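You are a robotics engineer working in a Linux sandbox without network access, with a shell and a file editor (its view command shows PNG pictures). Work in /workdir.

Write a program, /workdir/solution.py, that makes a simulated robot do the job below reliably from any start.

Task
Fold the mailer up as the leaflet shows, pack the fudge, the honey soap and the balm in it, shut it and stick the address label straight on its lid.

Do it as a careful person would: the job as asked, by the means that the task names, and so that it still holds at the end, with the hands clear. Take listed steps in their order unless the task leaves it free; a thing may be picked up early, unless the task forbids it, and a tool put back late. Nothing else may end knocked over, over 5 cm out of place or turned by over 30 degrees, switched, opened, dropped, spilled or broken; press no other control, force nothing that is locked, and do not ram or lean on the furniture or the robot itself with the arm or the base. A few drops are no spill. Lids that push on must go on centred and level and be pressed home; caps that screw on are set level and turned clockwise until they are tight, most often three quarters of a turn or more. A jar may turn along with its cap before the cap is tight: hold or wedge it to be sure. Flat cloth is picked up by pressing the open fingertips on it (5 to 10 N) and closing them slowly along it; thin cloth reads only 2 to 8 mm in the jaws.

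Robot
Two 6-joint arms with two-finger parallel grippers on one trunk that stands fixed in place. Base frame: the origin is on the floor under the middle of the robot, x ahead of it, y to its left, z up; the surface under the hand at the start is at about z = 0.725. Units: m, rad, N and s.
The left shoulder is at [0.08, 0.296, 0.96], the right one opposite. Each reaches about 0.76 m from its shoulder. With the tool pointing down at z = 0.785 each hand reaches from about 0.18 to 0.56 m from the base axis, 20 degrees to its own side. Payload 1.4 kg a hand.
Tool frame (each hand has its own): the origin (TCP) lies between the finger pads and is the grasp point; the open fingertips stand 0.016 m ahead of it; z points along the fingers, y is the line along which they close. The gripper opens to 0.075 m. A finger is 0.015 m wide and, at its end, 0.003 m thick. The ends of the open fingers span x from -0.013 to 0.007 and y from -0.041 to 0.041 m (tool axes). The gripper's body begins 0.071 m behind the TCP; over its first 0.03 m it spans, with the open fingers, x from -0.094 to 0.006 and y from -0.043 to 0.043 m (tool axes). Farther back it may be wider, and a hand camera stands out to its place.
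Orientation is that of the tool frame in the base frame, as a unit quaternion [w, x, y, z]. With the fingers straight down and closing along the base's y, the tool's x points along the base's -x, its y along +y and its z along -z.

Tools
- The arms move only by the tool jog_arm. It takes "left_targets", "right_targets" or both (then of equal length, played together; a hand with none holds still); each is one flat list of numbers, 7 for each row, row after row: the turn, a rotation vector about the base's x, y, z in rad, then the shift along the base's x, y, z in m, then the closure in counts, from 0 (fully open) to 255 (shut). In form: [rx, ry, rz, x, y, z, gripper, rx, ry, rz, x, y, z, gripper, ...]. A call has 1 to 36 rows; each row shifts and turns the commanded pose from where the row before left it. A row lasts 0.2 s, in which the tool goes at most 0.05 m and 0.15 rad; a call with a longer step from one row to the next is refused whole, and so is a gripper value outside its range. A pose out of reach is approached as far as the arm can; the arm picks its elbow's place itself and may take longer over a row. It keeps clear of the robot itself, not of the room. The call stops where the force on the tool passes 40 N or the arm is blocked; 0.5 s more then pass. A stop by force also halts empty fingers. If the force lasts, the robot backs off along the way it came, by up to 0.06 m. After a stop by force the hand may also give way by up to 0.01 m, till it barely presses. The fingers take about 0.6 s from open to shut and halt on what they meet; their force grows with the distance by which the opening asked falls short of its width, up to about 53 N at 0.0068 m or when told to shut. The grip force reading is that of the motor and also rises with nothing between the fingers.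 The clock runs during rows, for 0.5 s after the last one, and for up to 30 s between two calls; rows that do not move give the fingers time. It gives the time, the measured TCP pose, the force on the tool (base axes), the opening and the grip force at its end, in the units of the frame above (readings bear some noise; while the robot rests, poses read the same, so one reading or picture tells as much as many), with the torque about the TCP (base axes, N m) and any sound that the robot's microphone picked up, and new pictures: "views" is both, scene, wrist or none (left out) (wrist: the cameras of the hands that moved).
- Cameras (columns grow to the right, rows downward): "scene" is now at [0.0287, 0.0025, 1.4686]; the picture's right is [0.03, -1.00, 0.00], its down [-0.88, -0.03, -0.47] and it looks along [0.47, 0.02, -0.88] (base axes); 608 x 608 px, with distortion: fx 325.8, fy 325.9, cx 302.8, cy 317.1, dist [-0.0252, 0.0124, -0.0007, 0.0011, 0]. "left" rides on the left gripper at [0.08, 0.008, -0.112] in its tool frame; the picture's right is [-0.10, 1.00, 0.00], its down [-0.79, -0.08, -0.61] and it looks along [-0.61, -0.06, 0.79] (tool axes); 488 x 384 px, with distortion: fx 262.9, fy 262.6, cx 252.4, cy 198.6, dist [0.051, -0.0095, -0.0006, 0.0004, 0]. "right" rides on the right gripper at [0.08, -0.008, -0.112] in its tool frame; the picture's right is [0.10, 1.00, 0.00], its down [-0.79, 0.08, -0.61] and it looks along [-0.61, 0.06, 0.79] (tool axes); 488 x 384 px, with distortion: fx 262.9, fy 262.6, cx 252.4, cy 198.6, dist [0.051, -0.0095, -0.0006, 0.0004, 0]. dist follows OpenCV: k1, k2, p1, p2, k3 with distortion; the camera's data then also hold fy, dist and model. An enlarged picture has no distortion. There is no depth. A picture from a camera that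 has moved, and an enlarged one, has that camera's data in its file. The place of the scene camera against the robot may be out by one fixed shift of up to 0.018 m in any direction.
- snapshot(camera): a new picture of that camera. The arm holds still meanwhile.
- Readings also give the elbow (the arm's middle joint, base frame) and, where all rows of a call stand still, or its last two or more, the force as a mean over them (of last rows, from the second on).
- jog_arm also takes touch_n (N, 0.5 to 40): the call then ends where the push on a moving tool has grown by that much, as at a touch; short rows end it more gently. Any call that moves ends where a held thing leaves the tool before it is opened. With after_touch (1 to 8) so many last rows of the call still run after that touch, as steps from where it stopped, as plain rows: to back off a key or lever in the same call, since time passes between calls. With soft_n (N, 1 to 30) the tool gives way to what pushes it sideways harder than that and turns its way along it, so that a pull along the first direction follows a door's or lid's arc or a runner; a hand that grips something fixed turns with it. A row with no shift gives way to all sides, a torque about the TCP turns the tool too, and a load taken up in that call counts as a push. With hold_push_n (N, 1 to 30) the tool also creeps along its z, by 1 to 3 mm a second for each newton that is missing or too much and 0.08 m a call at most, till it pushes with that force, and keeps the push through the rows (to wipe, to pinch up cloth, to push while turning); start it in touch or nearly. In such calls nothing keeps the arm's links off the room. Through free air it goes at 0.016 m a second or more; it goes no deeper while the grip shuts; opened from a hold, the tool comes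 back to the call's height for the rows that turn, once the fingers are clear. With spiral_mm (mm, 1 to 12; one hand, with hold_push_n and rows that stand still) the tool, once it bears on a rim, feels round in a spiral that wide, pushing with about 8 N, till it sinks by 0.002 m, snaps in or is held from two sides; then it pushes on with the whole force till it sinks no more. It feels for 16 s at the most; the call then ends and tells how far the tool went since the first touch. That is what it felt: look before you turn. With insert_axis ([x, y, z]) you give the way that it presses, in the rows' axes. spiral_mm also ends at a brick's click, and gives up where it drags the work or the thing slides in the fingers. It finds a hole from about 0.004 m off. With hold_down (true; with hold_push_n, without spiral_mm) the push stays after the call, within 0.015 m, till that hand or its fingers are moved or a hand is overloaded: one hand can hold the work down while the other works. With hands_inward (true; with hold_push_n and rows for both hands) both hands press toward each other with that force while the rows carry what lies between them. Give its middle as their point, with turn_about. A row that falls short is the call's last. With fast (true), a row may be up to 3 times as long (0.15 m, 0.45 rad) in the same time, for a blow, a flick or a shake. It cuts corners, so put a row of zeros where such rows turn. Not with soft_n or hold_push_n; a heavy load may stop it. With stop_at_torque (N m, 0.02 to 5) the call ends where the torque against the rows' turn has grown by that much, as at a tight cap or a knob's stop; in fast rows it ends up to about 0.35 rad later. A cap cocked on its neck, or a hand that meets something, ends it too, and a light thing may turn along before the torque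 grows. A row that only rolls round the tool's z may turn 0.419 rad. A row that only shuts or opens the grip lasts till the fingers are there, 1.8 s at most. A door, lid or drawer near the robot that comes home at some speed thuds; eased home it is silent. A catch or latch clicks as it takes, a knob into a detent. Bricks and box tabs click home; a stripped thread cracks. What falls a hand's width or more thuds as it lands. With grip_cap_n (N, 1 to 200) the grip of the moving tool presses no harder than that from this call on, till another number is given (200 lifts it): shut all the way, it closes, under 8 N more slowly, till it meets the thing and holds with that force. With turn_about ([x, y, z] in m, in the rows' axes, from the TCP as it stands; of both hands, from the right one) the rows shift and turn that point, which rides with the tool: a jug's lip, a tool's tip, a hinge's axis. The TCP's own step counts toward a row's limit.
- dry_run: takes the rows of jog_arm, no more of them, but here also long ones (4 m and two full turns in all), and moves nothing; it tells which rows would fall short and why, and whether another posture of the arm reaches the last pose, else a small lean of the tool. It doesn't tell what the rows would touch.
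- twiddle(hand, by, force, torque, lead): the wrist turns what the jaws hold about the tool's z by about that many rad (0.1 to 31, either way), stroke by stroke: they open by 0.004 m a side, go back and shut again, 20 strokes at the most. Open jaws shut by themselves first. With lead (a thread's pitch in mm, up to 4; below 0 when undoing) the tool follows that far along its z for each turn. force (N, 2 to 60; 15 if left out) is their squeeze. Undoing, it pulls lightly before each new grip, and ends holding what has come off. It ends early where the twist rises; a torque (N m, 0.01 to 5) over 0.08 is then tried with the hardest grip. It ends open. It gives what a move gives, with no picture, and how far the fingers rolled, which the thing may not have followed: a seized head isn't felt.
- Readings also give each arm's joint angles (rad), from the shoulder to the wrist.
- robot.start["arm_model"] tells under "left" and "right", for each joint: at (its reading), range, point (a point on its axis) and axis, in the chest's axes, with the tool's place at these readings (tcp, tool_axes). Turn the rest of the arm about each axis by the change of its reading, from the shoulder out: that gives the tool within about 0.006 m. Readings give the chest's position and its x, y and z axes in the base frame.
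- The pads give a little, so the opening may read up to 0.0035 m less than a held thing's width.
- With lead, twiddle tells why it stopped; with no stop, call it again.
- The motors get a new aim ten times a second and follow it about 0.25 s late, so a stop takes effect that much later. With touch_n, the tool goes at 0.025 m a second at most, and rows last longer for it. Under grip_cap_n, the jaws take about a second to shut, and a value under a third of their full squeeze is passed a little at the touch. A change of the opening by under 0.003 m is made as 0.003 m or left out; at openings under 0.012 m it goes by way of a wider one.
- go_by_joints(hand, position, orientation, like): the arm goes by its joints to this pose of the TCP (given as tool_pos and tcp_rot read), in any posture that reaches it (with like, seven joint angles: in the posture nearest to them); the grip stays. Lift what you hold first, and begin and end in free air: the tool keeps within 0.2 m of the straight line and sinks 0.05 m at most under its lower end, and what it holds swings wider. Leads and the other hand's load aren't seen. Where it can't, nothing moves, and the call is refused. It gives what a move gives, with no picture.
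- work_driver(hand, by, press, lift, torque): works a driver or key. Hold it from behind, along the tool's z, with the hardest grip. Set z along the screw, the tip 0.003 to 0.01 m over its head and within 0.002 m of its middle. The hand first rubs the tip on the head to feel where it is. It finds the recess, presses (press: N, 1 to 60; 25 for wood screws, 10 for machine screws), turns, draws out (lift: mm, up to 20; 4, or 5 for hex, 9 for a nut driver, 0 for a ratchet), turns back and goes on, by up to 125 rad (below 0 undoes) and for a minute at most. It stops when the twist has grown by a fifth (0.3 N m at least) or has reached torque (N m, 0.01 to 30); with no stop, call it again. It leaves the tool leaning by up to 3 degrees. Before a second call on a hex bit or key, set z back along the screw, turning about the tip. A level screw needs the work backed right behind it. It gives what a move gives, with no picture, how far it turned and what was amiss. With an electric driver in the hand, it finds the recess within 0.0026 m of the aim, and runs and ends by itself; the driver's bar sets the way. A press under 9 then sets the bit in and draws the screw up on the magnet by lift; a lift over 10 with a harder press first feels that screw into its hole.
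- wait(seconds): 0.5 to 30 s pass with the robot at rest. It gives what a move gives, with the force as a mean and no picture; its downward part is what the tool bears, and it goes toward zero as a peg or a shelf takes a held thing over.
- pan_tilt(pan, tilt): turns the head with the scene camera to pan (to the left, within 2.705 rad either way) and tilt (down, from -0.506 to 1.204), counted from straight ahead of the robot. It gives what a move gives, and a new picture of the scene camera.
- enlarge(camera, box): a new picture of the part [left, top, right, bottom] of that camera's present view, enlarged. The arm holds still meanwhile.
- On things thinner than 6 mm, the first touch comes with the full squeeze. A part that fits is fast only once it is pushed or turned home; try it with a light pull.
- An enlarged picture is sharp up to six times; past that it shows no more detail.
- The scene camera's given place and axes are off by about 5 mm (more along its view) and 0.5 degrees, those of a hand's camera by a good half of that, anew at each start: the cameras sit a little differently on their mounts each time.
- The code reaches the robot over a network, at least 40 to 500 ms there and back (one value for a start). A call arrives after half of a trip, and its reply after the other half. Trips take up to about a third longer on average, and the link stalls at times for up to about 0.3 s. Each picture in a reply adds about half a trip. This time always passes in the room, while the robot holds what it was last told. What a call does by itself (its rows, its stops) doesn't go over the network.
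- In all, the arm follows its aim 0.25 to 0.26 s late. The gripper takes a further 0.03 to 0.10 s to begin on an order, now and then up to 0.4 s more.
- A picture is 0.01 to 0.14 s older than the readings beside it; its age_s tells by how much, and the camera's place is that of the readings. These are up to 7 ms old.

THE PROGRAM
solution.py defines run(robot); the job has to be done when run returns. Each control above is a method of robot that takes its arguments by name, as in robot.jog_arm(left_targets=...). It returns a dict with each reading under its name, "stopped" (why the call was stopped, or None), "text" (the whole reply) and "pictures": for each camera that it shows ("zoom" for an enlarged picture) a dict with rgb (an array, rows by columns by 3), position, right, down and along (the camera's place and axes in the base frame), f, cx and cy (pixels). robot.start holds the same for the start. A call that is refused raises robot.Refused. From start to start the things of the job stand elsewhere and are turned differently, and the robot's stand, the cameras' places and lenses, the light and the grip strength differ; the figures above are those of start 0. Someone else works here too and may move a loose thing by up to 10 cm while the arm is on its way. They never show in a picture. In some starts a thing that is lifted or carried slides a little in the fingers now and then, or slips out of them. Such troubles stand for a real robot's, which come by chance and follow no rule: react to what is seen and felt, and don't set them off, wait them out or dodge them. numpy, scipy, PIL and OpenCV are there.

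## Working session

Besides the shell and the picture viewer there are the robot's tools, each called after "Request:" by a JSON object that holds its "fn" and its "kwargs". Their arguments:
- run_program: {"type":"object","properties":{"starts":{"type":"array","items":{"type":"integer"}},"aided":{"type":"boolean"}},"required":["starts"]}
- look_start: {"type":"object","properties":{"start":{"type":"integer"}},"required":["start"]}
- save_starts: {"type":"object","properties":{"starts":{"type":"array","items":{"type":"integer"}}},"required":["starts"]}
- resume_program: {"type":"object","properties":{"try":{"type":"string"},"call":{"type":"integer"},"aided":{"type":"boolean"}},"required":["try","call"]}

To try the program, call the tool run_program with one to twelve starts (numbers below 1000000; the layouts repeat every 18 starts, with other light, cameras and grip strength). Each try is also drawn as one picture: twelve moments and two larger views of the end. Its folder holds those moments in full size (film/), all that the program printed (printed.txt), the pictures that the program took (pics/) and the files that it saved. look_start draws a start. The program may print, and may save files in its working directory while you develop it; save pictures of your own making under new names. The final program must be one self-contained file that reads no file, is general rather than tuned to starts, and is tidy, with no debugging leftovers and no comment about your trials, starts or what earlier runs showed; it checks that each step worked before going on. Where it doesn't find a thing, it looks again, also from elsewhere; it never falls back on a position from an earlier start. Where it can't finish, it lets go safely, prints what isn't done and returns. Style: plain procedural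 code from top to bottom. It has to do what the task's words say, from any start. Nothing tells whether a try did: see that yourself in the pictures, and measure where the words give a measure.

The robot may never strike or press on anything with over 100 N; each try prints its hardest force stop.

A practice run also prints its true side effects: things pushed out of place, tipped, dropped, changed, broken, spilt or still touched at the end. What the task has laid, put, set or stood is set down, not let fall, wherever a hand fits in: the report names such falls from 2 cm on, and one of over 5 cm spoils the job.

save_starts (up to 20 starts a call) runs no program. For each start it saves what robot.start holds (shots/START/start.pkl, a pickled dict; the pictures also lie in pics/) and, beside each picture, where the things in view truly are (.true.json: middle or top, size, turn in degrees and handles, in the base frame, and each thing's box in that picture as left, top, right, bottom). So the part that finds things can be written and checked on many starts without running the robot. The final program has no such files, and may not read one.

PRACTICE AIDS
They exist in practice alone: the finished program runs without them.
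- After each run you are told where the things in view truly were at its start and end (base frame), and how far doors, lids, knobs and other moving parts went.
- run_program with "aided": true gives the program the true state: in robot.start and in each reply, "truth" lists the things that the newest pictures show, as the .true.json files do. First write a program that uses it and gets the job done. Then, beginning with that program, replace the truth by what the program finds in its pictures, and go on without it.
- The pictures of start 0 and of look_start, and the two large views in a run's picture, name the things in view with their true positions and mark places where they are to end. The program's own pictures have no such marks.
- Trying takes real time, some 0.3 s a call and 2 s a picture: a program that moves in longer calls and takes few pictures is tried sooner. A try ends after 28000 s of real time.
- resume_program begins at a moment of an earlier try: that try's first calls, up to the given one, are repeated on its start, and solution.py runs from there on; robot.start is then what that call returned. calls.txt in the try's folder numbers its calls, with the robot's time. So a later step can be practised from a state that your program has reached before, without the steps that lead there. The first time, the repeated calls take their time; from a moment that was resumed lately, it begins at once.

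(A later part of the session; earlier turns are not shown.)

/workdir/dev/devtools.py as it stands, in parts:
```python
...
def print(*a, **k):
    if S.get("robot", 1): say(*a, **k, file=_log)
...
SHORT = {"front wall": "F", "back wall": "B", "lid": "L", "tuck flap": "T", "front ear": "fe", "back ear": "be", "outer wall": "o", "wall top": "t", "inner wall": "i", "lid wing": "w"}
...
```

```bash
cd /workdir && for s in 54 55 62; do echo == $s; f=runs/142_start$s/log.txt; n=$(grep -n "Could not" $f | head -1 | cut -d: -f1); sed -n "$((n-16)),$((n+2))p" $f | cut -c1-250; done; ls runs/142_start54/*.png
```

```text
== 54
   [SHORT] 371 left  row 1 (row 1: the arm can't take that pose from this posture; short by 0.0 m and 0.14 rad)
   freed L [38.1 79.9 27.7] aim[38.1 79.9 27.7] F[0.1 0.9 0.6] w17.1 T 371  box[409, 8, 726],-87,0 B=85 F=85 Lbe=89 Lfe=89 Li=99 Lw=39 Lo=89 Lt=72 L=-26 Rbe=85 TAB[89.2, 72.4, 98.6] 76.95 3.57
   lean L [42.8 80.6 30.8] aim[36.3 80.9 24.3] F[-7.7  0.7 25.8] w17.1 T 372  box[410, 7, 726],-88,0 B=85 F=85 Lbe=89 Lfe=89 Li=95 Lw=39 Lo=89 Lt=76 L=-26 Rbe=85 TAB[89.1, 76.2, 95.0] 77.04 3.13
   squeezed L [37.6 84.2 28. ] aim[31.5 88.2 26.5] F[ 2.6 -1.1 13.7] w13.6 T 374  box[411, 9, 727],-86,0 B=85 F=85 Lbe=89 Lfe=89 Li=98 Lw=39 Lo=89 Lt=74 L=-26 Rbe=85 TAB[89.3, 74.2, 97.8] 77.98 3.16
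   lean L [39.6 83.5 28.4] aim[29.7 89.2 23.2] F[-5.7  2.3 22.5] w13.6 T 375  box[411, 9, 726],-86,0 B=85 F=85 Lbe=89 Lfe=89 Li=98 Lw=39 Lo=89 Lt=74 L=-26 Rbe=85 TAB[89.3, 74.2, 97.9] 78.09 3.15
   lean L [38.5 83.3 26.7] aim[27.9 90.2 20. ] F[-4.4  4.6 27.6] w13.6 T 376  box[411, 9, 726],-86,0 B=85 F=85 Lbe=89 Lfe=89 Li=98 Lw=39 Lo=89 Lt=74 L=-26 Rbe=85 TAB[89.4, 74.0, 98.2] 78.21 3.12
   freed L [39.3 83.  27.7] aim[27.9 90.2 20. ] F[-4.9 -0.9 26.2] w17.5 T 377  box[411, 9, 727],-86,0 B=85 F=85 Lbe=89 Lfe=89 Li=97 Lw=39 Lo=89 Lt=75 L=-26 Rbe=85 TAB[89.2, 74.9, 97.1] 77.96 3.11
   squeezed L [37.6 85.5 28.5] aim[31.5 88.2 26.5] F[ 1.9 -1.4 13. ] w12.9 T 379  box[411, 9, 727],-86,0 B=85 F=85 Lbe=89 Lfe=89 Li=102 Lw=39 Lo=89 Lt=72 L=-26 Rbe=85 TAB[89.4, 72.0, 101.7] 79.94 3.13
   lean L [38.5 84.4 28.6] aim[29.7 89.2 23.2] F[-1.4  0.8 22.3] w12.9 T 380  box[411, 9, 727],-86,0 B=85 F=85 Lbe=89 Lfe=89 Li=102 Lw=39 Lo=89 Lt=72 L=-26 Rbe=85 TAB[89.4, 72.0, 101.7] 79.94 3.13
   lean L [37.1 85.  27.5] aim[27.9 90.2 20. ] F[-1.7  0.9 25.7] w12.9 T 381  box[411, 9, 727],-86,0 B=85 F=85 Lbe=89 Lfe=89 Li=102 Lw=39 Lo=89 Lt=72 L=-26 Rbe=85 TAB[89.4, 72.1, 101.6] 79.93 3.12
   lean L [38.  85.9 25.5] aim[26.1 91.2 16.7] F[-4.   2.2 27.8] w12.9 T 382  box[411, 9, 726],-86,0 B=85 F=85 Lbe=89 Lfe=89 Li=102 Lw=39 Lo=89 Lt=72 L=-26 Rbe=85 TAB[89.4, 72.1, 101.6] 79.93 3.12
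   freed L [38.6 83.7 27.5] aim[26.1 91.2 16.7] F[-2.7 -0.2 26.7] w17.8 T 383  box[411, 9, 728],-86,1 B=85 F=85 Lbe=89 Lfe=89 Li=101 Lw=39 Lo=89 Lt=73 L=-26 Rbe=85 TAB[89.4, 72.9, 100.7] 79.79 3.04
   home L [38.7 83.6 27.7] aim[26.1 91.2 16.7] F[-2.7  0.8 26.2] w17.8 T 384  box[411, 9, 727],-86,0 B=85 F=85 Lbe=89 Lfe=89 Li=100 Lw=39 Lo=89 Lt=73 L=-26 Rbe=85 TAB[89.3, 73.3, 100.0] 79.45 3.06
   detour left (0, 0, 60) (0, 1) 10 3
   look 0.1528 False
   look 0.0053 True
Could not fold the left ears and side wall: the mailer is not where it was.
T 393  box[352, 33, 726],-81,0 Lbe=89 Lfe=89 Li=100 Lw=39 Lo=89 Lt=73 TAB[89.3, 73.0, 99.9] 79.02 3.15
   look 0.0055 False
== 55
   lean L [28.  85.2 23.3] aim[22.6 94.4 18.6] F[-2.9  2.8  8.5] w9.4 T 366  box[406, 67, 727],-87,0 B=86 F=88 Lbe=90 Lfe=90 Li=112 Lw=40 Lo=90 Lt=68 L=-27 Rbe=86 TAB[90.4, 67.6, 112.3] 86.99 3.05
   lean L [28.7 86.6 22.6] aim[20.8 95.1 15.4] F[-5.2  2.6 18.8] w9.4 T 367  box[406, 67, 727],-87,0 B=86 F=88 Lbe=90 Lfe=90 Li=112 Lw=40 Lo=90 Lt=68 L=-27 Rbe=86 TAB[90.4, 67.8, 112.2] 87.09 3.03
   lean L [28.3 86.  21.7] aim[18.9 95.9 12.3] F[-9.1  6.1 27. ] w9.4 T 368  box[407, 67, 727],-87,0 B=86 F=88 Lbe=90 Lfe=90 Li=112 Lw=40 Lo=90 Lt=68 L=-27 Rbe=86 TAB[90.4, 68.5, 111.5] 87.06 2.95
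   [SHORT] 369 left  row 1 (row 1: the arm can't take that pose from this posture; short by 0.0 m and 0.105 rad)
   freed L [32.1 81.7 25.7] aim[32.1 81.7 25.7] F[-1.7  1.3  1.5] w18.1 T 369  box[410, 67, 726],-86,0 B=85 F=88 Lbe=89 Lfe=89 Li=101 Lw=40 Lo=89 Lt=69 L=-27 Rbe=86 TAB[89.3, 69.3, 101.3] 76.63 3.97
   lean L [34.6 83.8 27.7] aim[30.3 82.4 22.4] F[-6.4 -0.6 21.9] w17.9 T 370  box[409, 67, 728],-87,1 B=85 F=87 Lbe=89 Lfe=89 Li=94 Lw=40 Lo=89 Lt=76 L=-26 Rbe=86 TAB[89.1, 76.5, 94.4] 76.71 3.15
   lean L [36.4 82.5 28.1] aim[28.5 83.1 19.2] F[-8.9 -1.2 23.8] w17.9 T 371  box[410, 67, 727],-87,0 B=85 F=87 Lbe=89 Lfe=89 Li=94 Lw=40 Lo=89 Lt=77 L=-26 Rbe=86 TAB[89.1, 76.9, 93.9] 76.58 3.13
   squeezed L [33.4 88.9 28.6] aim[24.5 93.6 21.7] F[ 1.2 -2.9  9.5] w15.8 T 373  box[410, 72, 727],-86,0 B=85 F=87 Lbe=89 Lfe=89 Li=96 Lw=40 Lo=89 Lt=75 L=-26 Rbe=86 TAB[89.2, 75.1, 96.3] 77.30 3.19
   lean L [33.  90.2 26.9] aim[22.6 94.4 18.6] F[-4.5 -1.3 17.4] w15.8 T 374  box[410, 72, 726],-86,0 B=85 F=87 Lbe=89 Lfe=89 Li=96 Lw=40 Lo=89 Lt=75 L=-26 Rbe=86 TAB[89.2, 75.2, 96.2] 77.29 3.18
   lean L [32.8 89.4 26.6] aim[20.8 95.1 15.4] F[-7.4  1.8 24.6] w16.0 T 375  box[410, 72, 726],-86,0 B=85 F=87 Lbe=89 Lfe=89 Li=96 Lw=40 Lo=89 Lt=75 L=-26 Rbe=86 TAB[89.2, 75.3, 96.1] 77.29 3.17
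   lean L [32.5 90.6 24.7] aim[18.9 95.9 12.3] F[-8.8  0.4 29.6] w16.0 T 376  box[410, 72, 726],-86,0 B=85 F=87 Lbe=89 Lfe=89 Li=96 Lw=40 Lo=89 Lt=75 L=-26 Rbe=86 TAB[89.2, 75.3, 96.1] 77.29 3.17
   freed L [32.8 89.2 25.7] aim[18.9 95.9 12.3] F[-8.7 -0.9 28.2] w19.0 T 377  box[410, 72, 727],-86,0 B=85 F=87 Lbe=89 Lfe=89 Li=95 Lw=40 Lo=89 Lt=76 L=-26 Rbe=86 TAB[89.1, 76.2, 95.0] 77.04 3.13
   home L [33.5 89.1 26.4] aim[18.9 95.9 12.3] F[-7.6 -0.9 26.4] w19.0 T 378  box[410, 72, 727],-86,0 B=85 F=87 Lbe=89 Lfe=89 Li=94 Lw=40 Lo=89 Lt=77 L=-26 Rbe=86 TAB[89.1, 77.0, 93.8] 76.58 3.12
   detour left (0, 0, 60) (0, 1) 11 5
   look 0.1507 False
   look 0.0701 True
Could not fold the left ears and side wall: the mailer is not where it was.
T 387  box[359, 80, 726],-78,0 Lbe=86 Lfe=86 Li=64 Lw=40 Lo=52 Lt=51 L=-27 T=-1 TAB[51.8, 51.4, 64.2] 68.38 71.49
   look 0.0127 False
== 62
   lean R [ 30.3 -89.7  22.6] aim[  20.3 -100.6   12.2] F[-2.1 -2.7 11.7] w13.2 T 434  box[424, 95, 726],-89,0 B=88 F=90 Li=88 L=-28 Rbe=90 Rfe=90 Ri=109 Ro=90 Rt=69 TAB[90.4, 68.9, 109.2] 84.93 2.92
   lean R [ 29.3 -89.6  21.3] aim[  18.5 -101.7    8.9] F[-3.8 -4.4 13.9] w13.4 T 435  box[424, 95, 726],-89,0 B=88 F=90 Li=88 L=-28 Rbe=90 Rfe=90 Ri=109 Ro=90 Rt=69 TAB[90.4, 68.9, 109.2] 84.93 2.92
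   lean R [ 29.8 -90.5  20.9] aim[  16.7 -102.8    5.6] F[-2.1 -1.1 20.3] w13.2 T 436  box[424, 95, 726],-89,0 B=88 F=90 Li=88 L=-28 Rbe=90 Rfe=90 Ri=109 Ro=90 Rt=69 TAB[90.4, 68.9, 109.3] 85.04 2.92
   lean R [ 29.1 -89.6  20.4] aim[  14.8 -103.9    2.3] F[-3.7 -4.4 21.2] w13.4 T 437  box[424, 95, 726],-89,0 B=88 F=90 Li=88 L=-28 Rbe=90 Rfe=90 Ri=109 Ro=90 Rt=69 TAB[90.4, 68.9, 109.3] 85.04 2.92
   lean R [ 29.8 -90.7  19.9] aim[  13.  -105.1   -0.9] F[-4.  -2.9 24.4] w13.4 T 438  box[424, 95, 726],-89,0 B=88 F=90 Li=88 L=-28 Rbe=90 Rfe=90 Ri=109 Ro=90 Rt=69 TAB[90.4, 68.9, 109.3] 85.04 2.92
   lean R [ 30.  -90.6  19.6] aim[  11.1 -106.3   -4.2] F[-3.9 -3.1 26.9] w13.7 T 439  box[424, 95, 726],-89,0 B=88 F=90 Li=88 L=-28 Rbe=90 Rfe=90 Ri=109 Ro=90 Rt=69 TAB[90.4, 68.9, 109.4] 85.15 2.92
   [SHORT] 440 right row 1 (row 1: the arm can't take that pose from this posture; short by 0.0 m and 0.157 rad)
   freed R [ 35.1 -84.7  26.7] aim[ 35.1 -84.7  26.7] F[-0.9 -1.3  1.1] w17.6 T 440  box[429, 100, 726],-89,0 B=88 F=90 Li=88 L=-28 Rbe=90 Rfe=90 Ri=109 Ro=90 Rt=69 TAB[89.9, 69.4, 109.4] 85.70 2.92
   lean R [ 37.5 -86.1  26. ] aim[ 33.4 -85.7  23.2] F[-6.5 -1.8 27.8] w17.8 T 441  box[429, 100, 726],-89,0 B=88 F=90 Li=88 L=-28 Rbe=90 Rfe=90 Ri=109 Ro=90 Rt=70 TAB[89.9, 70.0, 108.8] 85.67 2.85
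   squeezed R [ 37.5 -88.2  27.5] aim[ 30.4 -90.4  22.7] F[-2.4  0.1 22.8] w8.6 T 443  box[434, 100, 727],-92,1 B=88 F=90 Li=88 L=-28 Rbe=90 Rfe=90 Ri=107 Ro=90 Rt=73 TAB[89.9, 73.2, 107.0] 87.11 2.48
   lean R [ 37.4 -88.7  26.3] aim[ 28.7 -91.4  19.3] F[-5.1 -1.2 26.1] w8.4 T 444  box[434, 100, 727],-92,0 B=88 F=90 Li=88 L=-28 Rbe=90 Rfe=90 Ri=107 Ro=90 Rt=73 TAB[89.9, 73.4, 106.8] 87.11 2.45
   [note] 445 heard: click, click
   freed R [ 36.6 -88.7  23.8] aim[ 28.7 -91.4  19.3] F[-0.1 -0.2 25. ] w18.7 T 445  box[434, 100, 735],-91,5 B=89 F=90 Li=88 L=-28 Rbe=90 Rfe=90 Ri=85 Ro=90 Rt=95 TAB[89.6, 95.1, 85.3] 87.06 -0.06
   home R [ 36.7 -88.6  23.9] aim[ 28.7 -91.4  19.3] F[-0.2 -0.5 24.6] w18.7 T 446  box[434, 100, 735],-91,6 B=89 F=90 Li=88 L=-28 Rbe=90 Rfe=90 Ri=85 Ro=90 Rt=95 TAB[89.6, 95.1, 85.3] 87.06 -0.06
   look 0.2007 False
   look 0.0 True
Could not fold the right side wall: the mailer is not where it was.
T 455  box[366, 88, 727],-93,0 Lbe=90 Lfe=90 Li=88 Lw=30 Lo=90 Lt=91
   look 0.0 False
runs/142_start54/failed_lside.png
runs/142_start54/failed_lside0.png
runs/142_start54/failed_lside1.png
runs/142_start54/failed_lside2.png
runs/142_start54/failed_lside3.png
runs/142_start54/film.png
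runs/142_start54/look354.png
runs/142_start54/look414.png
runs/142_start54/look423.png
runs/142_start54/under.png
```

```bash
cd /workdir && grep -c "can't take that pose" runs/1{29,30,42}*/log.txt | tr '\n' ' ' | sed 's/runs\///g; s/\/log.txt//g'; echo; for s in 54 55 62; do echo == $s; f=runs/142_start$s/log.txt; n=$(grep -n "can't take that pose" $f | head -1 | cut -d: -f1); sed -n "$((n-17)),$((n))p" $f | sed -E 's/ box\[/ [/; s/ (B|F|L|Lw|Lbe|Lfe|Rbe|Rfe|Li|Lo|Lt|Ri|Ro|Rt)=-?[0-9]+//g' | cut -c1-170; done
```

```text
129_start20:0 129_start32:0 129_start34:0 129_start35:0 129_start45:0 129_start48:0 130_start36:0 130_start37:0 130_start38:0 130_start39:0 130_start40:0 130_start41:0 130_start42:0 130_start43:0 130_start44:1 130_start46:0 130_start47:0 130_start52:0 142_start53:0 142_start54:1 142_start55:1 142_start56:0 142_start57:0 142_start58:0 142_start59:1 142_start60:0 142_start61:1 142_start62:4 142_start63:0 142_start64:0 
== 54
   look 0.0112 False
   squeezed L [31.5 88.2 26.5] aim[23.9 91.  18.4] F[-1.   1.1  8.1] w16.4 T 354  [402, 17, 726],-89,0 TAB[90.5, 70.6, 102.3] 79.07 3.12
   lean L [32.4 88.1 25. ] aim[22.  92.  15.2] F[-2.5  3.   9.6] w16.8 T 355  [404, 16, 726],-88,0 TAB[90.5, 70.5, 102.6] 79.30 3.11
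   lean L [33.  87.6 24.8] aim[20.2 93.1 12. ] F[-3.3  3.3 11.6] w16.8 T 356  [404, 16, 726],-88,0 TAB[90.5, 70.4, 102.7] 79.30 3.12
   lean L [33.  87.7 23.5] aim[18.3 94.2  8.9] F[-2.9  1.7 12.9] w16.8 T 357  [404, 16, 726],-88,0 TAB[90.5, 70.4, 102.8] 79.41 3.11
   lean L [33.  88.6 22.5] aim[16.4 95.3  5.7] F[-3.   2.6 16.4] w17.1 T 358  [404, 16, 726],-88,0 TAB[90.5, 70.4, 102.8] 79.41 3.11
   lean L [33.4 89.6 21.8] aim[14.5 96.4  2.6] F[-6.4  2.9 24.7] w17.1 T 359  [404, 16, 726],-88,0 TAB[90.5, 70.5, 102.8] 79.52 3.09
   lean L [33.5 89.9 20.8] aim[12.5 97.5 -0.4] F[-6.9  4.  30.2] w17.1 T 360  [404, 16, 726],-88,0 TAB[90.5, 70.6, 102.8] 79.63 3.06
   freed L [33.5 89.9 20.8] aim[12.5 97.5 -0.4] F[-5.7  2.9 29.9] w17.1 T 361  [404, 16, 726],-88,0 TAB[90.5, 70.6, 102.8] 79.63 3.06
   squeezed L [34.2 84.6 28.2] aim[31.5 88.2 26.5] F[-0.3  1.   0.9] w8.8 T 363  [404, 9, 727],-88,1 TAB[90.4, 67.3, 112.7] 87.12 3.08
   lean L [34.7 84.  27.8] aim[29.7 89.2 23.2] F[-1.6  1.8  4.4] w8.8 T 364  [405, 9, 727],-88,1 TAB[90.4, 67.2, 112.8] 87.12 3.09
   lean L [35.1 83.3 25.8] aim[27.9 90.2 20. ] F[-1.1  0.5  6.3] w8.8 T 365  [405, 8, 726],-88,0 TAB[90.4, 67.2, 112.7] 87.01 3.09
   lean L [34.3 83.3 24.4] aim[26.1 91.2 16.7] F[-4.7  3.9 13.3] w8.8 T 366  [405, 8, 726],-88,0 TAB[90.4, 67.3, 112.7] 87.12 3.08
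   lean L [35.1 84.  24.6] aim[24.3 92.2 13.5] F[-4.4  3.  13.3] w8.8 T 367  [406, 8, 726],-88,0 TAB[90.4, 67.3, 112.6] 87.00 3.08
   lean L [35.2 83.4 24.3] aim[22.4 93.3 10.3] F[-3.7  3.9 18.4] w8.8 T 368  [406, 8, 727],-88,0 TAB[90.4, 67.3, 112.6] 87.00 3.08
   lean L [34.1 83.4 23.1] aim[20.5 94.3  7.2] F[-5.6  4.1 23.9] w8.8 T 369  [406, 8, 727],-88,0 TAB[90.4, 67.4, 112.5] 87.00 3.07
   lean L [34.4 83.1 23.3] aim[18.6 95.4  4. ] F[-5.1  4.3 27.7] w8.8 T 370  [406, 7, 727],-88,0 TAB[90.4, 67.5, 112.5] 87.11 3.06
   [SHORT] 371 left  row 1 (row 1: the arm can't take that pose from this posture; short by 0.0 m and 0.14 rad)
== 55
   lean L [24.4 93.3 21.2] aim[14.5 97.6 12.7] F[-2.9  2.8 15. ] w13.3 T 350  [403, 76, 726],-87,0 TAB[90.4, 68.7, 109.8] 85.38 2.94
   lean L [25.2 93.2 21.2] aim[12.6 98.4  9.6] F[-7.4  5.1 20.6] w13.4 T 351  [403, 76, 726],-87,0 TAB[90.4, 68.7, 109.8] 85.38 2.94
   lean L [25.3 93.3 21.1] aim[10.7 99.2  6.6] F[-6.8  5.4 26. ] w13.7 T 352  [403, 76, 726],-87,0 TAB[90.4, 68.8, 109.8] 85.49 2.92
   lean L [25.  94.3 19.6] aim[  8.7 100.    3.5] F[-7.2  3.9 30.7] w13.8 T 353  [403, 76, 726],-87,0 TAB[90.4, 68.8, 109.8] 85.49 2.92
   freed L [26.5 93.4 20.6] aim[  8.7 100.    3.5] F[-9.   1.9 28.2] w18.2 T 354  [403, 76, 726],-87,0 TAB[89.8, 70.1, 108.5] 85.45 2.86
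   squeezed L [29.4 85.6 24.2] aim[24.5 93.6 21.7] F[-0.6  2.7  4.2] w8.9 T 356  [408, 67, 727],-87,0 TAB[90.4, 64.6, 115.3] 87.13 3.37
   lean L [28.8 84.  23.6] aim[22.6 94.4 18.6] F[-1.5  2.7 11.9] w8.8 T 357  [408, 66, 727],-87,0 TAB[90.4, 64.5, 115.4] 87.14 3.38
   lean L [29.5 85.3 23.4] aim[20.8 95.1 15.4] F[-6.2  3.1 15.3] w8.9 T 358  [408, 66, 727],-87,0 TAB[90.4, 64.6, 115.3] 87.13 3.37
   lean L [29.  84.8 22.5] aim[18.9 95.9 12.3] F[-6.1  4.7 23.8] w8.8 T 359  [408, 66, 727],-87,0 TAB[90.4, 64.6, 115.2] 87.02 3.37
   lean L [29.3 85.  22.1] aim[17.  96.7  9.2] F[-8.5  5.  31.5] w8.9 T 360  [408, 66, 727],-87,1 TAB[90.4, 64.8, 115.1] 87.12 3.35
   freed L [31.6 85.2 22.6] aim[17.  96.7  9.2] F[-3.9 -0.5 18. ] w17.9 T 361  [408, 67, 728],-88,1 TAB[89.4, 72.2, 101.3] 79.71 3.13
   lean L [32.1 85.  22.7] aim[15.1 97.5  6.2] F[-5.1 -1.1 21.6] w17.9 T 362  [408, 67, 728],-88,1 TAB[89.4, 72.9, 100.5] 79.57 3.07
   lean L [32.5 85.1 22. ] aim[13.1 98.3  3.1] F[-8.7 -1.9 26.4] w17.9 T 363  [408, 67, 728],-88,1 TAB[89.3, 73.2, 100.2] 79.56 3.06
   squeezed L [28.5 86.3 23.8] aim[24.5 93.6 21.7] F[-0.6  0.7  5.7] w9.4 T 365  [407, 67, 727],-87,0 TAB[90.4, 67.7, 112.3] 87.10 3.04
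   lean L [28.  85.2 23.3] aim[22.6 94.4 18.6] F[-2.9  2.8  8.5] w9.4 T 366  [406, 67, 727],-87,0 TAB[90.4, 67.6, 112.3] 86.99 3.05
   lean L [28.7 86.6 22.6] aim[20.8 95.1 15.4] F[-5.2  2.6 18.8] w9.4 T 367  [406, 67, 727],-87,0 TAB[90.4, 67.8, 112.2] 87.09 3.03
   lean L [28.3 86.  21.7] aim[18.9 95.9 12.3] F[-9.1  6.1 27. ] w9.4 T 368  [407, 67, 727],-87,0 TAB[90.4, 68.5, 111.5] 87.06 2.95
   [SHORT] 369 left  row 1 (row 1: the arm can't take that pose from this posture; short by 0.0 m and 0.105 rad)
== 62
   (88, 20, 16) R [-10.  -83.1  77.8] aim[ -9.6 -82.3  76.2] F[-3.  -4.5  3. ] w73.9 T 419  [421, 90, 727],-90,0
   (91, 42, 20) R [  3.7 -69.7  66.8] aim[  4.8 -71.5  65.3] F[-1.  -1.3 -0.9] w68.3 T 420  [423, 94, 726],-89,0
   (91, 55, 38) R [ 17.6 -66.6  53.1] aim[ 18.9 -70.3  50.8] F[0.9 0.8 0.3] w62.4 T 421  [423, 94, 726],-89,0
   (91, 68, 50) R [ 28.8 -68.5  40.4] aim[ 29.  -74.   36.3] F[-2.7 -1.7  3.8] w53.3 T 422  [424, 94, 726],-89,0
   (91, 78, 66) R [ 35.6 -74.3  29.6] aim[ 33.  -82.1  24.7] F[-2.1 -1.6  3.4] w37.6 T 423  [424, 95, 726],-89,0
   (91, 77, 86) R [ 36.1 -81.8  25.4] aim[ 30.5 -90.9  18.8] F[-1.  -0.2  2.6] w23.7 T 424  [425, 95, 726],-88,0 TAB[89.0, 83.6, 83.1] 71.97 3.35
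   [stop] 425 stopped in row 2 (right hand): the held thing left the tool; the commanded pose is now the measured one
   (90, 72, 102) R [ 33.3 -85.6  22.8] aim[ 25.5 -96.9  15.5] F[-0.5 -1.9  4.7] w15.1 T 426  [424, 95, 726],-89,0 TAB[90.4, 68.9, 106.8] 82.25 3.05
   first R [ 33.8 -86.9  22.7] aim[ 25.5 -96.9  15.5] F[-0.9 -0.4  4.8] w14.7 T 427  [424, 95, 726],-89,0 TAB[90.4, 68.7, 107.4] 82.71 3.04
   look 0.0013 False
   squeezed R [ 30.4 -90.4  22.7] aim[ 22.1 -99.5  15.5] F[-0.3 -0.4  5.8] w13.4 T 433  [424, 95, 726],-89,0 TAB[90.4, 68.8, 109.1] 84.71 2.94
   lean R [ 30.3 -89.7  22.6] aim[  20.3 -100.6   12.2] F[-2.1 -2.7 11.7] w13.2 T 434  [424, 95, 726],-89,0 TAB[90.4, 68.9, 109.2] 84.93 2.92
   lean R [ 29.3 -89.6  21.3] aim[  18.5 -101.7    8.9] F[-3.8 -4.4 13.9] w13.4 T 435  [424, 95, 726],-89,0 TAB[90.4, 68.9, 109.2] 84.93 2.92
   lean R [ 29.8 -90.5  20.9] aim[  16.7 -102.8    5.6] F[-2.1 -1.1 20.3] w13.2 T 436  [424, 95, 726],-89,0 TAB[90.4, 68.9, 109.3] 85.04 2.92
   lean R [ 29.1 -89.6  20.4] aim[  14.8 -103.9    2.3] F[-3.7 -4.4 21.2] w13.4 T 437  [424, 95, 726],-89,0 TAB[90.4, 68.9, 109.3] 85.04 2.92
   lean R [ 29.8 -90.7  19.9] aim[  13.  -105.1   -0.9] F[-4.  -2.9 24.4] w13.4 T 438  [424, 95, 726],-89,0 TAB[90.4, 68.9, 109.3] 85.04 2.92
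   lean R [ 30.  -90.6  19.6] aim[  11.1 -106.3   -4.2] F[-3.9 -3.1 26.9] w13.7 T 439  [424, 95, 726],-89,0 TAB[90.4, 68.9, 109.4] 85.15 2.92
   [SHORT] 440 right row 1 (row 1: the arm can't take that pose from this posture; short by 0.0 m and 0.157 rad)
```

```bash
cd /workdir; grep -E "^ *place" runs/142_start{54,55,62}/log.txt | cut -c1-200
```

```text
runs/142_start54/log.txt:  place [329.6 -18.9   3. ] 0.0 staying inf 72 []
runs/142_start54/log.txt:  place [399.9  18.2   0. ] 0.4 staying 3609.0 80 []
runs/142_start54/log.txt:  place [409.9   6.2   0. ] 0.0 staying 1984.6 72 []
runs/142_start55/log.txt:  place [325.3 -20.7   3. ] 0.0 staying inf 72 []
runs/142_start55/log.txt:  place [395.3  88.3   4. ] 9.1 staying 6531.7 89 [(3, ['travel', 'go', 'move', 'mime'], 6, 1), (2, ['raise_side', 'go', 'move', 'mime'], 15, 10), (1, ['roll_side', 'go', 'mov
runs/142_start55/log.txt:  place [405.3  40.3   0. ] 1.1 staying 1672.0 76 []
runs/142_start55/log.txt:  place [405.3  40.3   0. ] 1.1 staying inf 76 []
runs/142_start55/log.txt:  place [405.3  40.3   0. ] 1.1 staying inf 76 []
runs/142_start62/log.txt:  place [333.8 -29.6   3. ] 0.0 staying inf 72 []
runs/142_start62/log.txt:  place [404.5  91.    8. ] 3.5 staying 5636.0 76 []
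runs/142_start62/log.txt:  place [419.5  91.    0. ] 2.9 staying 5.1 72 []
runs/142_start62/log.txt:  place [419.5  91.    0. ] 2.9 staying 262.1 72 []
runs/142_start62/log.txt:  place [419.5  91.    0. ] 2.9 staying 30.9 72 []
runs/142_start62/log.txt:  place [419.5  91.    0. ] 2.9 staying 199.7 72 []
```

```bash
cd /workdir && cat > dev/tabs.py <<'E'
import re,sys,glob
for r in sys.argv[1:]:
  for f in sorted(glob.glob(f'/workdir/runs/{r}*/log.txt')):
    L=open(f).read().split('\n'); out=None
    for i,l in enumerate(L):
        m=re.match(r' +(first|squeezed|lean|freed|home) ([LR]) \[(.*?)\] aim\[(.*?)\] F\[(.*?)\] w([\d.]+).*?(?:TAB\[(.*?)\] (\S+) (\S+))?$',l)
        if 'click' in l and out is not None: out+=' CLICK' if 'click, click' in l else ' click'
        if 'SHORT' in l and out is not None: out+=' SHORT'
        if not m: continue
        k,s,p,a,F,w,ang,v,h=m.groups(); p=[float(x) for x in p.split()]; t=f"{float(v):.0f}/{float(h):.1f}" if v else '-'
        if k=='first': out=f"{f[14:25].replace('_start',':')} {s} u{p[0]:.0f} v{abs(p[1]):.0f} w{p[2]:.0f} o{float(w):.0f} {t}"; last=None
        elif out is None: continue
        elif k=='freed': out+=f" |{last}>{t}"
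        elif k=='home': print(out); out=None
        if k in('lean','squeezed'): last=f"w{p[2]:.0f} o{float(w):.0f} F{float(F.split()[2]):.0f} {t}"
E
python dev/tabs.py 129 130 142 | sort -k2,2 -s | cut -c1-200
```

```text
129:20 L u38 v84 w28 o17 79/3.1 |w22 o17 F27 79/3.1>79/3.1 CLICK |w22 o9 F30 87/2.9>86/1.1
129:32 L u38 v84 w28 o19 74/3.2 |w19 o18 F28 76/3.1>76/3.2 CLICK |w22 o9 F29 87/2.0>87/-0.1
129:34 L u37 v84 w27 o18 77/3.2 |w21 o18 F26 78/3.1>78/3.1 |w22 o9 F31 87/3.0>85/2.9 CLICK |w23 o10 F25 87/1.5>87/0.8
129:35 L u34 v87 w23 o11 87/2.4 CLICK |w21 o11 F20 87/1.4>86/1.1
129:45 L u38 v84 w27 o17 78/3.1 |w22 o17 F30 80/3.1>80/3.1 |w25 o9 F28 87/3.2>78/3.2 CLICK |w24 o9 F30 87/2.5>87/0.8
129:48 L u33 v87 w23 o14 84/3.0 |w21 o14 F30 85/2.9>85/2.9 |w22 o9 F30 87/3.2>82/3.0 CLICK |w21 o10 F30 87/1.6>87/0.8
130:36 L u38 v83 w28 o16 79/3.1 |w21 o16 F28 81/3.0>81/3.0 |w23 o9 F29 87/3.5>79/3.1 |w22 o9 F30 87/2.9>86/1.8 CLICK
130:37 L u32 v88 w22 o13 87/2.8 CLICK |w20 o13 F22 87/1.6>86/1.7
130:38 L u37 v84 w28 o16 79/3.1 |w22 o15 F29 82/3.0>82/3.0 |w25 o9 F28 87/3.4>78/3.1 CLICK |w23 o10 F30 87/1.6>87/0.6
130:39 L u37 v84 w28 o16 79/3.1 |w22 o17 F28 81/3.0>80/3.1 |w21 o9 F31 87/3.1>84/2.9 |w23 o9 F27 87/3.0>86/1.8 CLICK
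130:40 L u37 v83 w28 o18 76/3.2 |w22 o18 F27 78/3.1>78/3.1 CLICK |w23 o9 F28 87/3.0>86/1.3
130:41 L u39 v85 w27 o14 85/3.0 CLICK |w23 o10 F20 87/1.6>86/1.6
130:42 L u37 v86 w27 o17 79/3.1 |w22 o14 F28 83/3.0>83/3.0 |w23 o9 F29 87/3.3>83/3.0 CLICK |w22 o9 F27 87/1.6>87/-0.1
130:43 L u34 v85 w25 o17 79/3.1 CLICK |w21 o10 F22 87/1.6>86/1.2
130:44 L u38 v83 w28 o16 79/3.1 |w22 o16 F29 82/3.0>82/3.0 |w23 o8 F30 87/3.4>81/3.0 CLICK |w24 o9 F27 87/2.2>87/0.2
130:46 L u36 v84 w26 o17 80/3.1 |w20 o16 F30 81/3.1>81/3.0 CLICK |w23 o9 F27 87/2.9>87/0.7
130:47 L u37 v85 w27 o18 77/3.2 |w20 o17 F29 78/3.1>78/3.1 CLICK |w24 o9 F29 87/3.0>87/1.0
130:52 L u36 v85 w23 o14 84/3.0 |w21 o14 F30 85/2.9>85/2.9 |w23 o9 F29 87/3.4>79/3.1 CLICK |w21 o10 F29 87/2.4>87/1.0
142:53 L u38 v86 w27 o15 83/3.0 CLICK |w21 o12 F18 87/1.6>86/1.7
142:54 L u36 v84 w26 o17 78/3.1 |w21 o17 F30 80/3.1>80/3.1 SHORT |w23 o9 F28 87/3.1>77/3.6 |w27 o14 F28 78/3.1>78/3.1 |w26 o13 F28 80/3.1>80/3.0
142:55 L u33 v87 w22 o14 85/2.9 |w20 o14 F31 85/2.9>85/2.9 |w22 o9 F32 87/3.4>80/3.1 SHORT |w22 o9 F27 87/3.0>77/4.0 |w25 o16 F30 77/3.2>77/3.1
142:56 L u38 v86 w28 o10 87/3.0 CLICK |w20 o9 F28 87/2.3>87/-0.1
142:57 L u37 v85 w28 o18 78/3.1 |w21 o16 F28 80/3.1>80/3.1 |w22 o9 F30 87/3.2>84/2.9 CLICK |w23 o9 F26 87/2.6>87/0.7
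142:58 L u34 v85 w24 o17 78/3.2 CLICK |w22 o11 F20 87/1.6>86/1.4
142:59 L u38 v84 w28 o16 78/3.1 |w20 o16 F27 81/3.1>81/3.0 |w25 o9 F28 87/3.2>82/3.0 CLICK |w23 o9 F28 87/1.6>87/1.1
142:60 L u35 v85 w27 o16 80/3.1 |w21 o16 F28 82/3.0>82/3.0 |w23 o9 F28 87/3.1>86/2.9 CLICK |w24 o9 F28 87/2.9>86/1.6
142:61 L u34 v85 w24 o16 80/3.1 CLICK |w20 o10 F27 87/1.7>86/1.1
142:62 L u32 v87 w23 o13 85/3.0 CLICK |w20 o12 F27 87/1.3>87/0.8
142:63 L u39 v86 w28 o17 78/3.1 |w23 o17 F27 78/3.1>78/3.1 CLICK |w26 o9 F26 87/3.0>86/1.3
142:64 L u38 v86 w28 o16 81/3.1 CLICK |w22 o11 F19 87/1.6>86/1.2
129:20 R u38 v84 w27 o14 83/3.0 CLICK |w21 o10 F27 87/1.6>87/-0.0
129:32 R u38 v83 w27 o18 75/3.2 |w20 o18 F27 77/3.1>77/3.2 CLICK |w22 o9 F27 87/2.1>87/0.4
129:34 R u36 v84 w26 o14 82/3.0 CLICK |w22 o11 F19 87/1.6>86/1.6
129:35 R u35 v87 w23 o13 85/2.9 CLICK |w21 o10 F22 87/1.6>87/0.6
129:45 R u35 v86 w23 o12 87/2.6 CLICK |w20 o10 F20 87/1.6>86/1.4
129:48 R u37 v84 w26 o17 78/3.1 |w19 o16 F28 82/3.0>82/3.0 CLICK |w21 o9 F27 87/2.8>87/-0.0
130:36 R u36 v82 w26 o17 77/3.2 |w20 o16 F27 80/3.1>80/3.1 CLICK |w20 o9 F29 87/2.4>87/-0.1
130:37 R u39 v86 w28 o15 81/3.1 |w20 o15 F26 82/3.0>82/3.0 |w22 o9 F29 87/3.4>84/2.9 CLICK |w22 o10 F29 87/1.7>87/1.0
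130:38 R u36 v82 w27 o18 75/3.2 |w20 o18 F28 77/3.1>78/3.1 CLICK |w22 o9 F29 87/2.6>87/0.6
130:39 R u36 v85 w26 o14 82/3.0 CLICK |w20 o11 F21 87/1.5>86/0.9
130:40 R u36 v83 w26 o17 77/3.2 |w18 o17 F27 78/3.1>78/3.1 CLICK |w21 o9 F27 87/2.5>86/1.1
130:41 R u36 v84 w26 o17 78/3.1 |w21 o17 F29 80/3.1>80/3.1 CLICK |w24 o9 F27 87/3.1>87/0.5
130:42 R u31 v87 w20 o11 87/1.4 |w19 o11 F18 87/0.9>86/0.7
130:43 R u37 v82 w27 o17 77/3.2 |w21 o17 F30 80/3.1>80/3.1 CLICK |w22 o9 F27 87/3.0>87/0.7
130:44 R u36 v81 w27 o18 74/3.2 |w20 o19 F26 77/3.1>81/3.1 SHORT |w20 o9 F28 87/2.7>85/2.9 |w24 o10 F26 85/2.9>85/2.9 |w27 o10 F26 85/2.9>85/2.9
130:44 R u36 v85 w27 o11 87/2.8 CLICK |w18 o10 F27 87/1.6>87/0.2
130:46 R u40 v85 w28 o17 78/3.1 |w22 o17 F26 80/3.1>80/3.1 |w22 o9 F31 87/2.9>85/2.9 CLICK |w23 o9 F27 87/1.6>87/0.3
130:47 R u38 v83 w28 o18 76/3.2 |w21 o17 F28 78/3.1>78/3.1 |w24 o9 F28 87/3.1>84/2.9 CLICK |w22 o10 F30 87/1.5>87/0.2
130:52 R u34 v86 w24 o11 87/2.7 CLICK |w20 o12 F21 87/1.6>87/0.9
142:53 R u39 v86 w26 o14 83/3.0 |w21 o15 F28 84/2.9>84/2.9 |w24 o9 F29 87/3.5>80/3.1 CLICK |w22 o10 F27 87/1.2>87/0.4
142:56 R u33 v88 w23 o13 85/2.9 |w21 o14 F28 85/2.9>86/2.9 |w21 o9 F28 87/3.4>83/3.0 CLICK |w21 o10 F27 87/2.0>87/0.8
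142:57 R u38 v82 w28 o18 75/3.2 |w18 o18 F28 77/3.1>73/3.2 CLICK |w23 o9 F28 87/2.7>87/0.5
142:58 R u38 v84 w27 o17 77/3.2 |w18 o18 F27 78/3.1>78/3.1 |w21 o9 F30 87/3.1>86/2.9 CLICK |w22 o9 F26 87/2.8>87/0.6
142:59 R u34 v85 w23 o15 83/3.0 CLICK |w20 o11 F20 87/1.6>86/1.5
142:60 R u37 v84 w27 o17 77/3.2 |w19 o17 F28 79/3.1>79/3.1 CLICK |w24 o8 F26 87/3.0>87/0.6
142:61 R u38 v85 w26 o15 80/3.1 |w21 o16 F28 81/3.0>81/3.1 |w23 o9 F27 87/3.2>82/3.0 CLICK |w21 o10 F26 87/1.6>87/0.7
142:62 R u34 v87 w23 o15 83/3.0 SHORT |w20 o14 F27 85/2.9>86/2.9 CLICK |w26 o8 F26 87/2.5>87/-0.1
142:62 R u32 v88 w24 o12 87/0.3 |w16 o12 F30 87/-0.0>87/-0.1 |w15 o9 F29 87/0.1>87/-0.1 |w17 o9 F27 87/0.0>87/-0.1 SHORT |w17 o11 F28 87/0.0>86/0.2
142:62 R u30 v87 w22 o11 87/0.1 SHORT |w16 o11 F28 87/-0.0>86/0.2 |w24 o9 F27 87/0.0>87/0.1 |w23 o9 F27 87/-0.0>87/0.0 |w24 o10 F27 87/0.0>87/0.0
142:62 R u32 v88 w22 o11 87/0.3 SHORT |w17 o11 F29 87/-0.0>86/0.2 |w24 o9 F27 87/0.0>87/0.1 |w23 o9 F26 87/0.0>87/0.1 |w22 o10 F27 87/0.0>87/0.1
142:63 R u37 v84 w27 o16 78/3.1 |w19 o16 F27 79/3.1>79/3.1 |w21 o9 F27 87/3.1>86/2.9 CLICK |w19 o10 F29 87/1.7>87/-0.1
142:64 R u37 v82 w28 o18 75/3.2 |w21 o18 F27 77/3.1>72/3.3 CLICK |w23 o9 F26 87/2.9>86/0.8
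```

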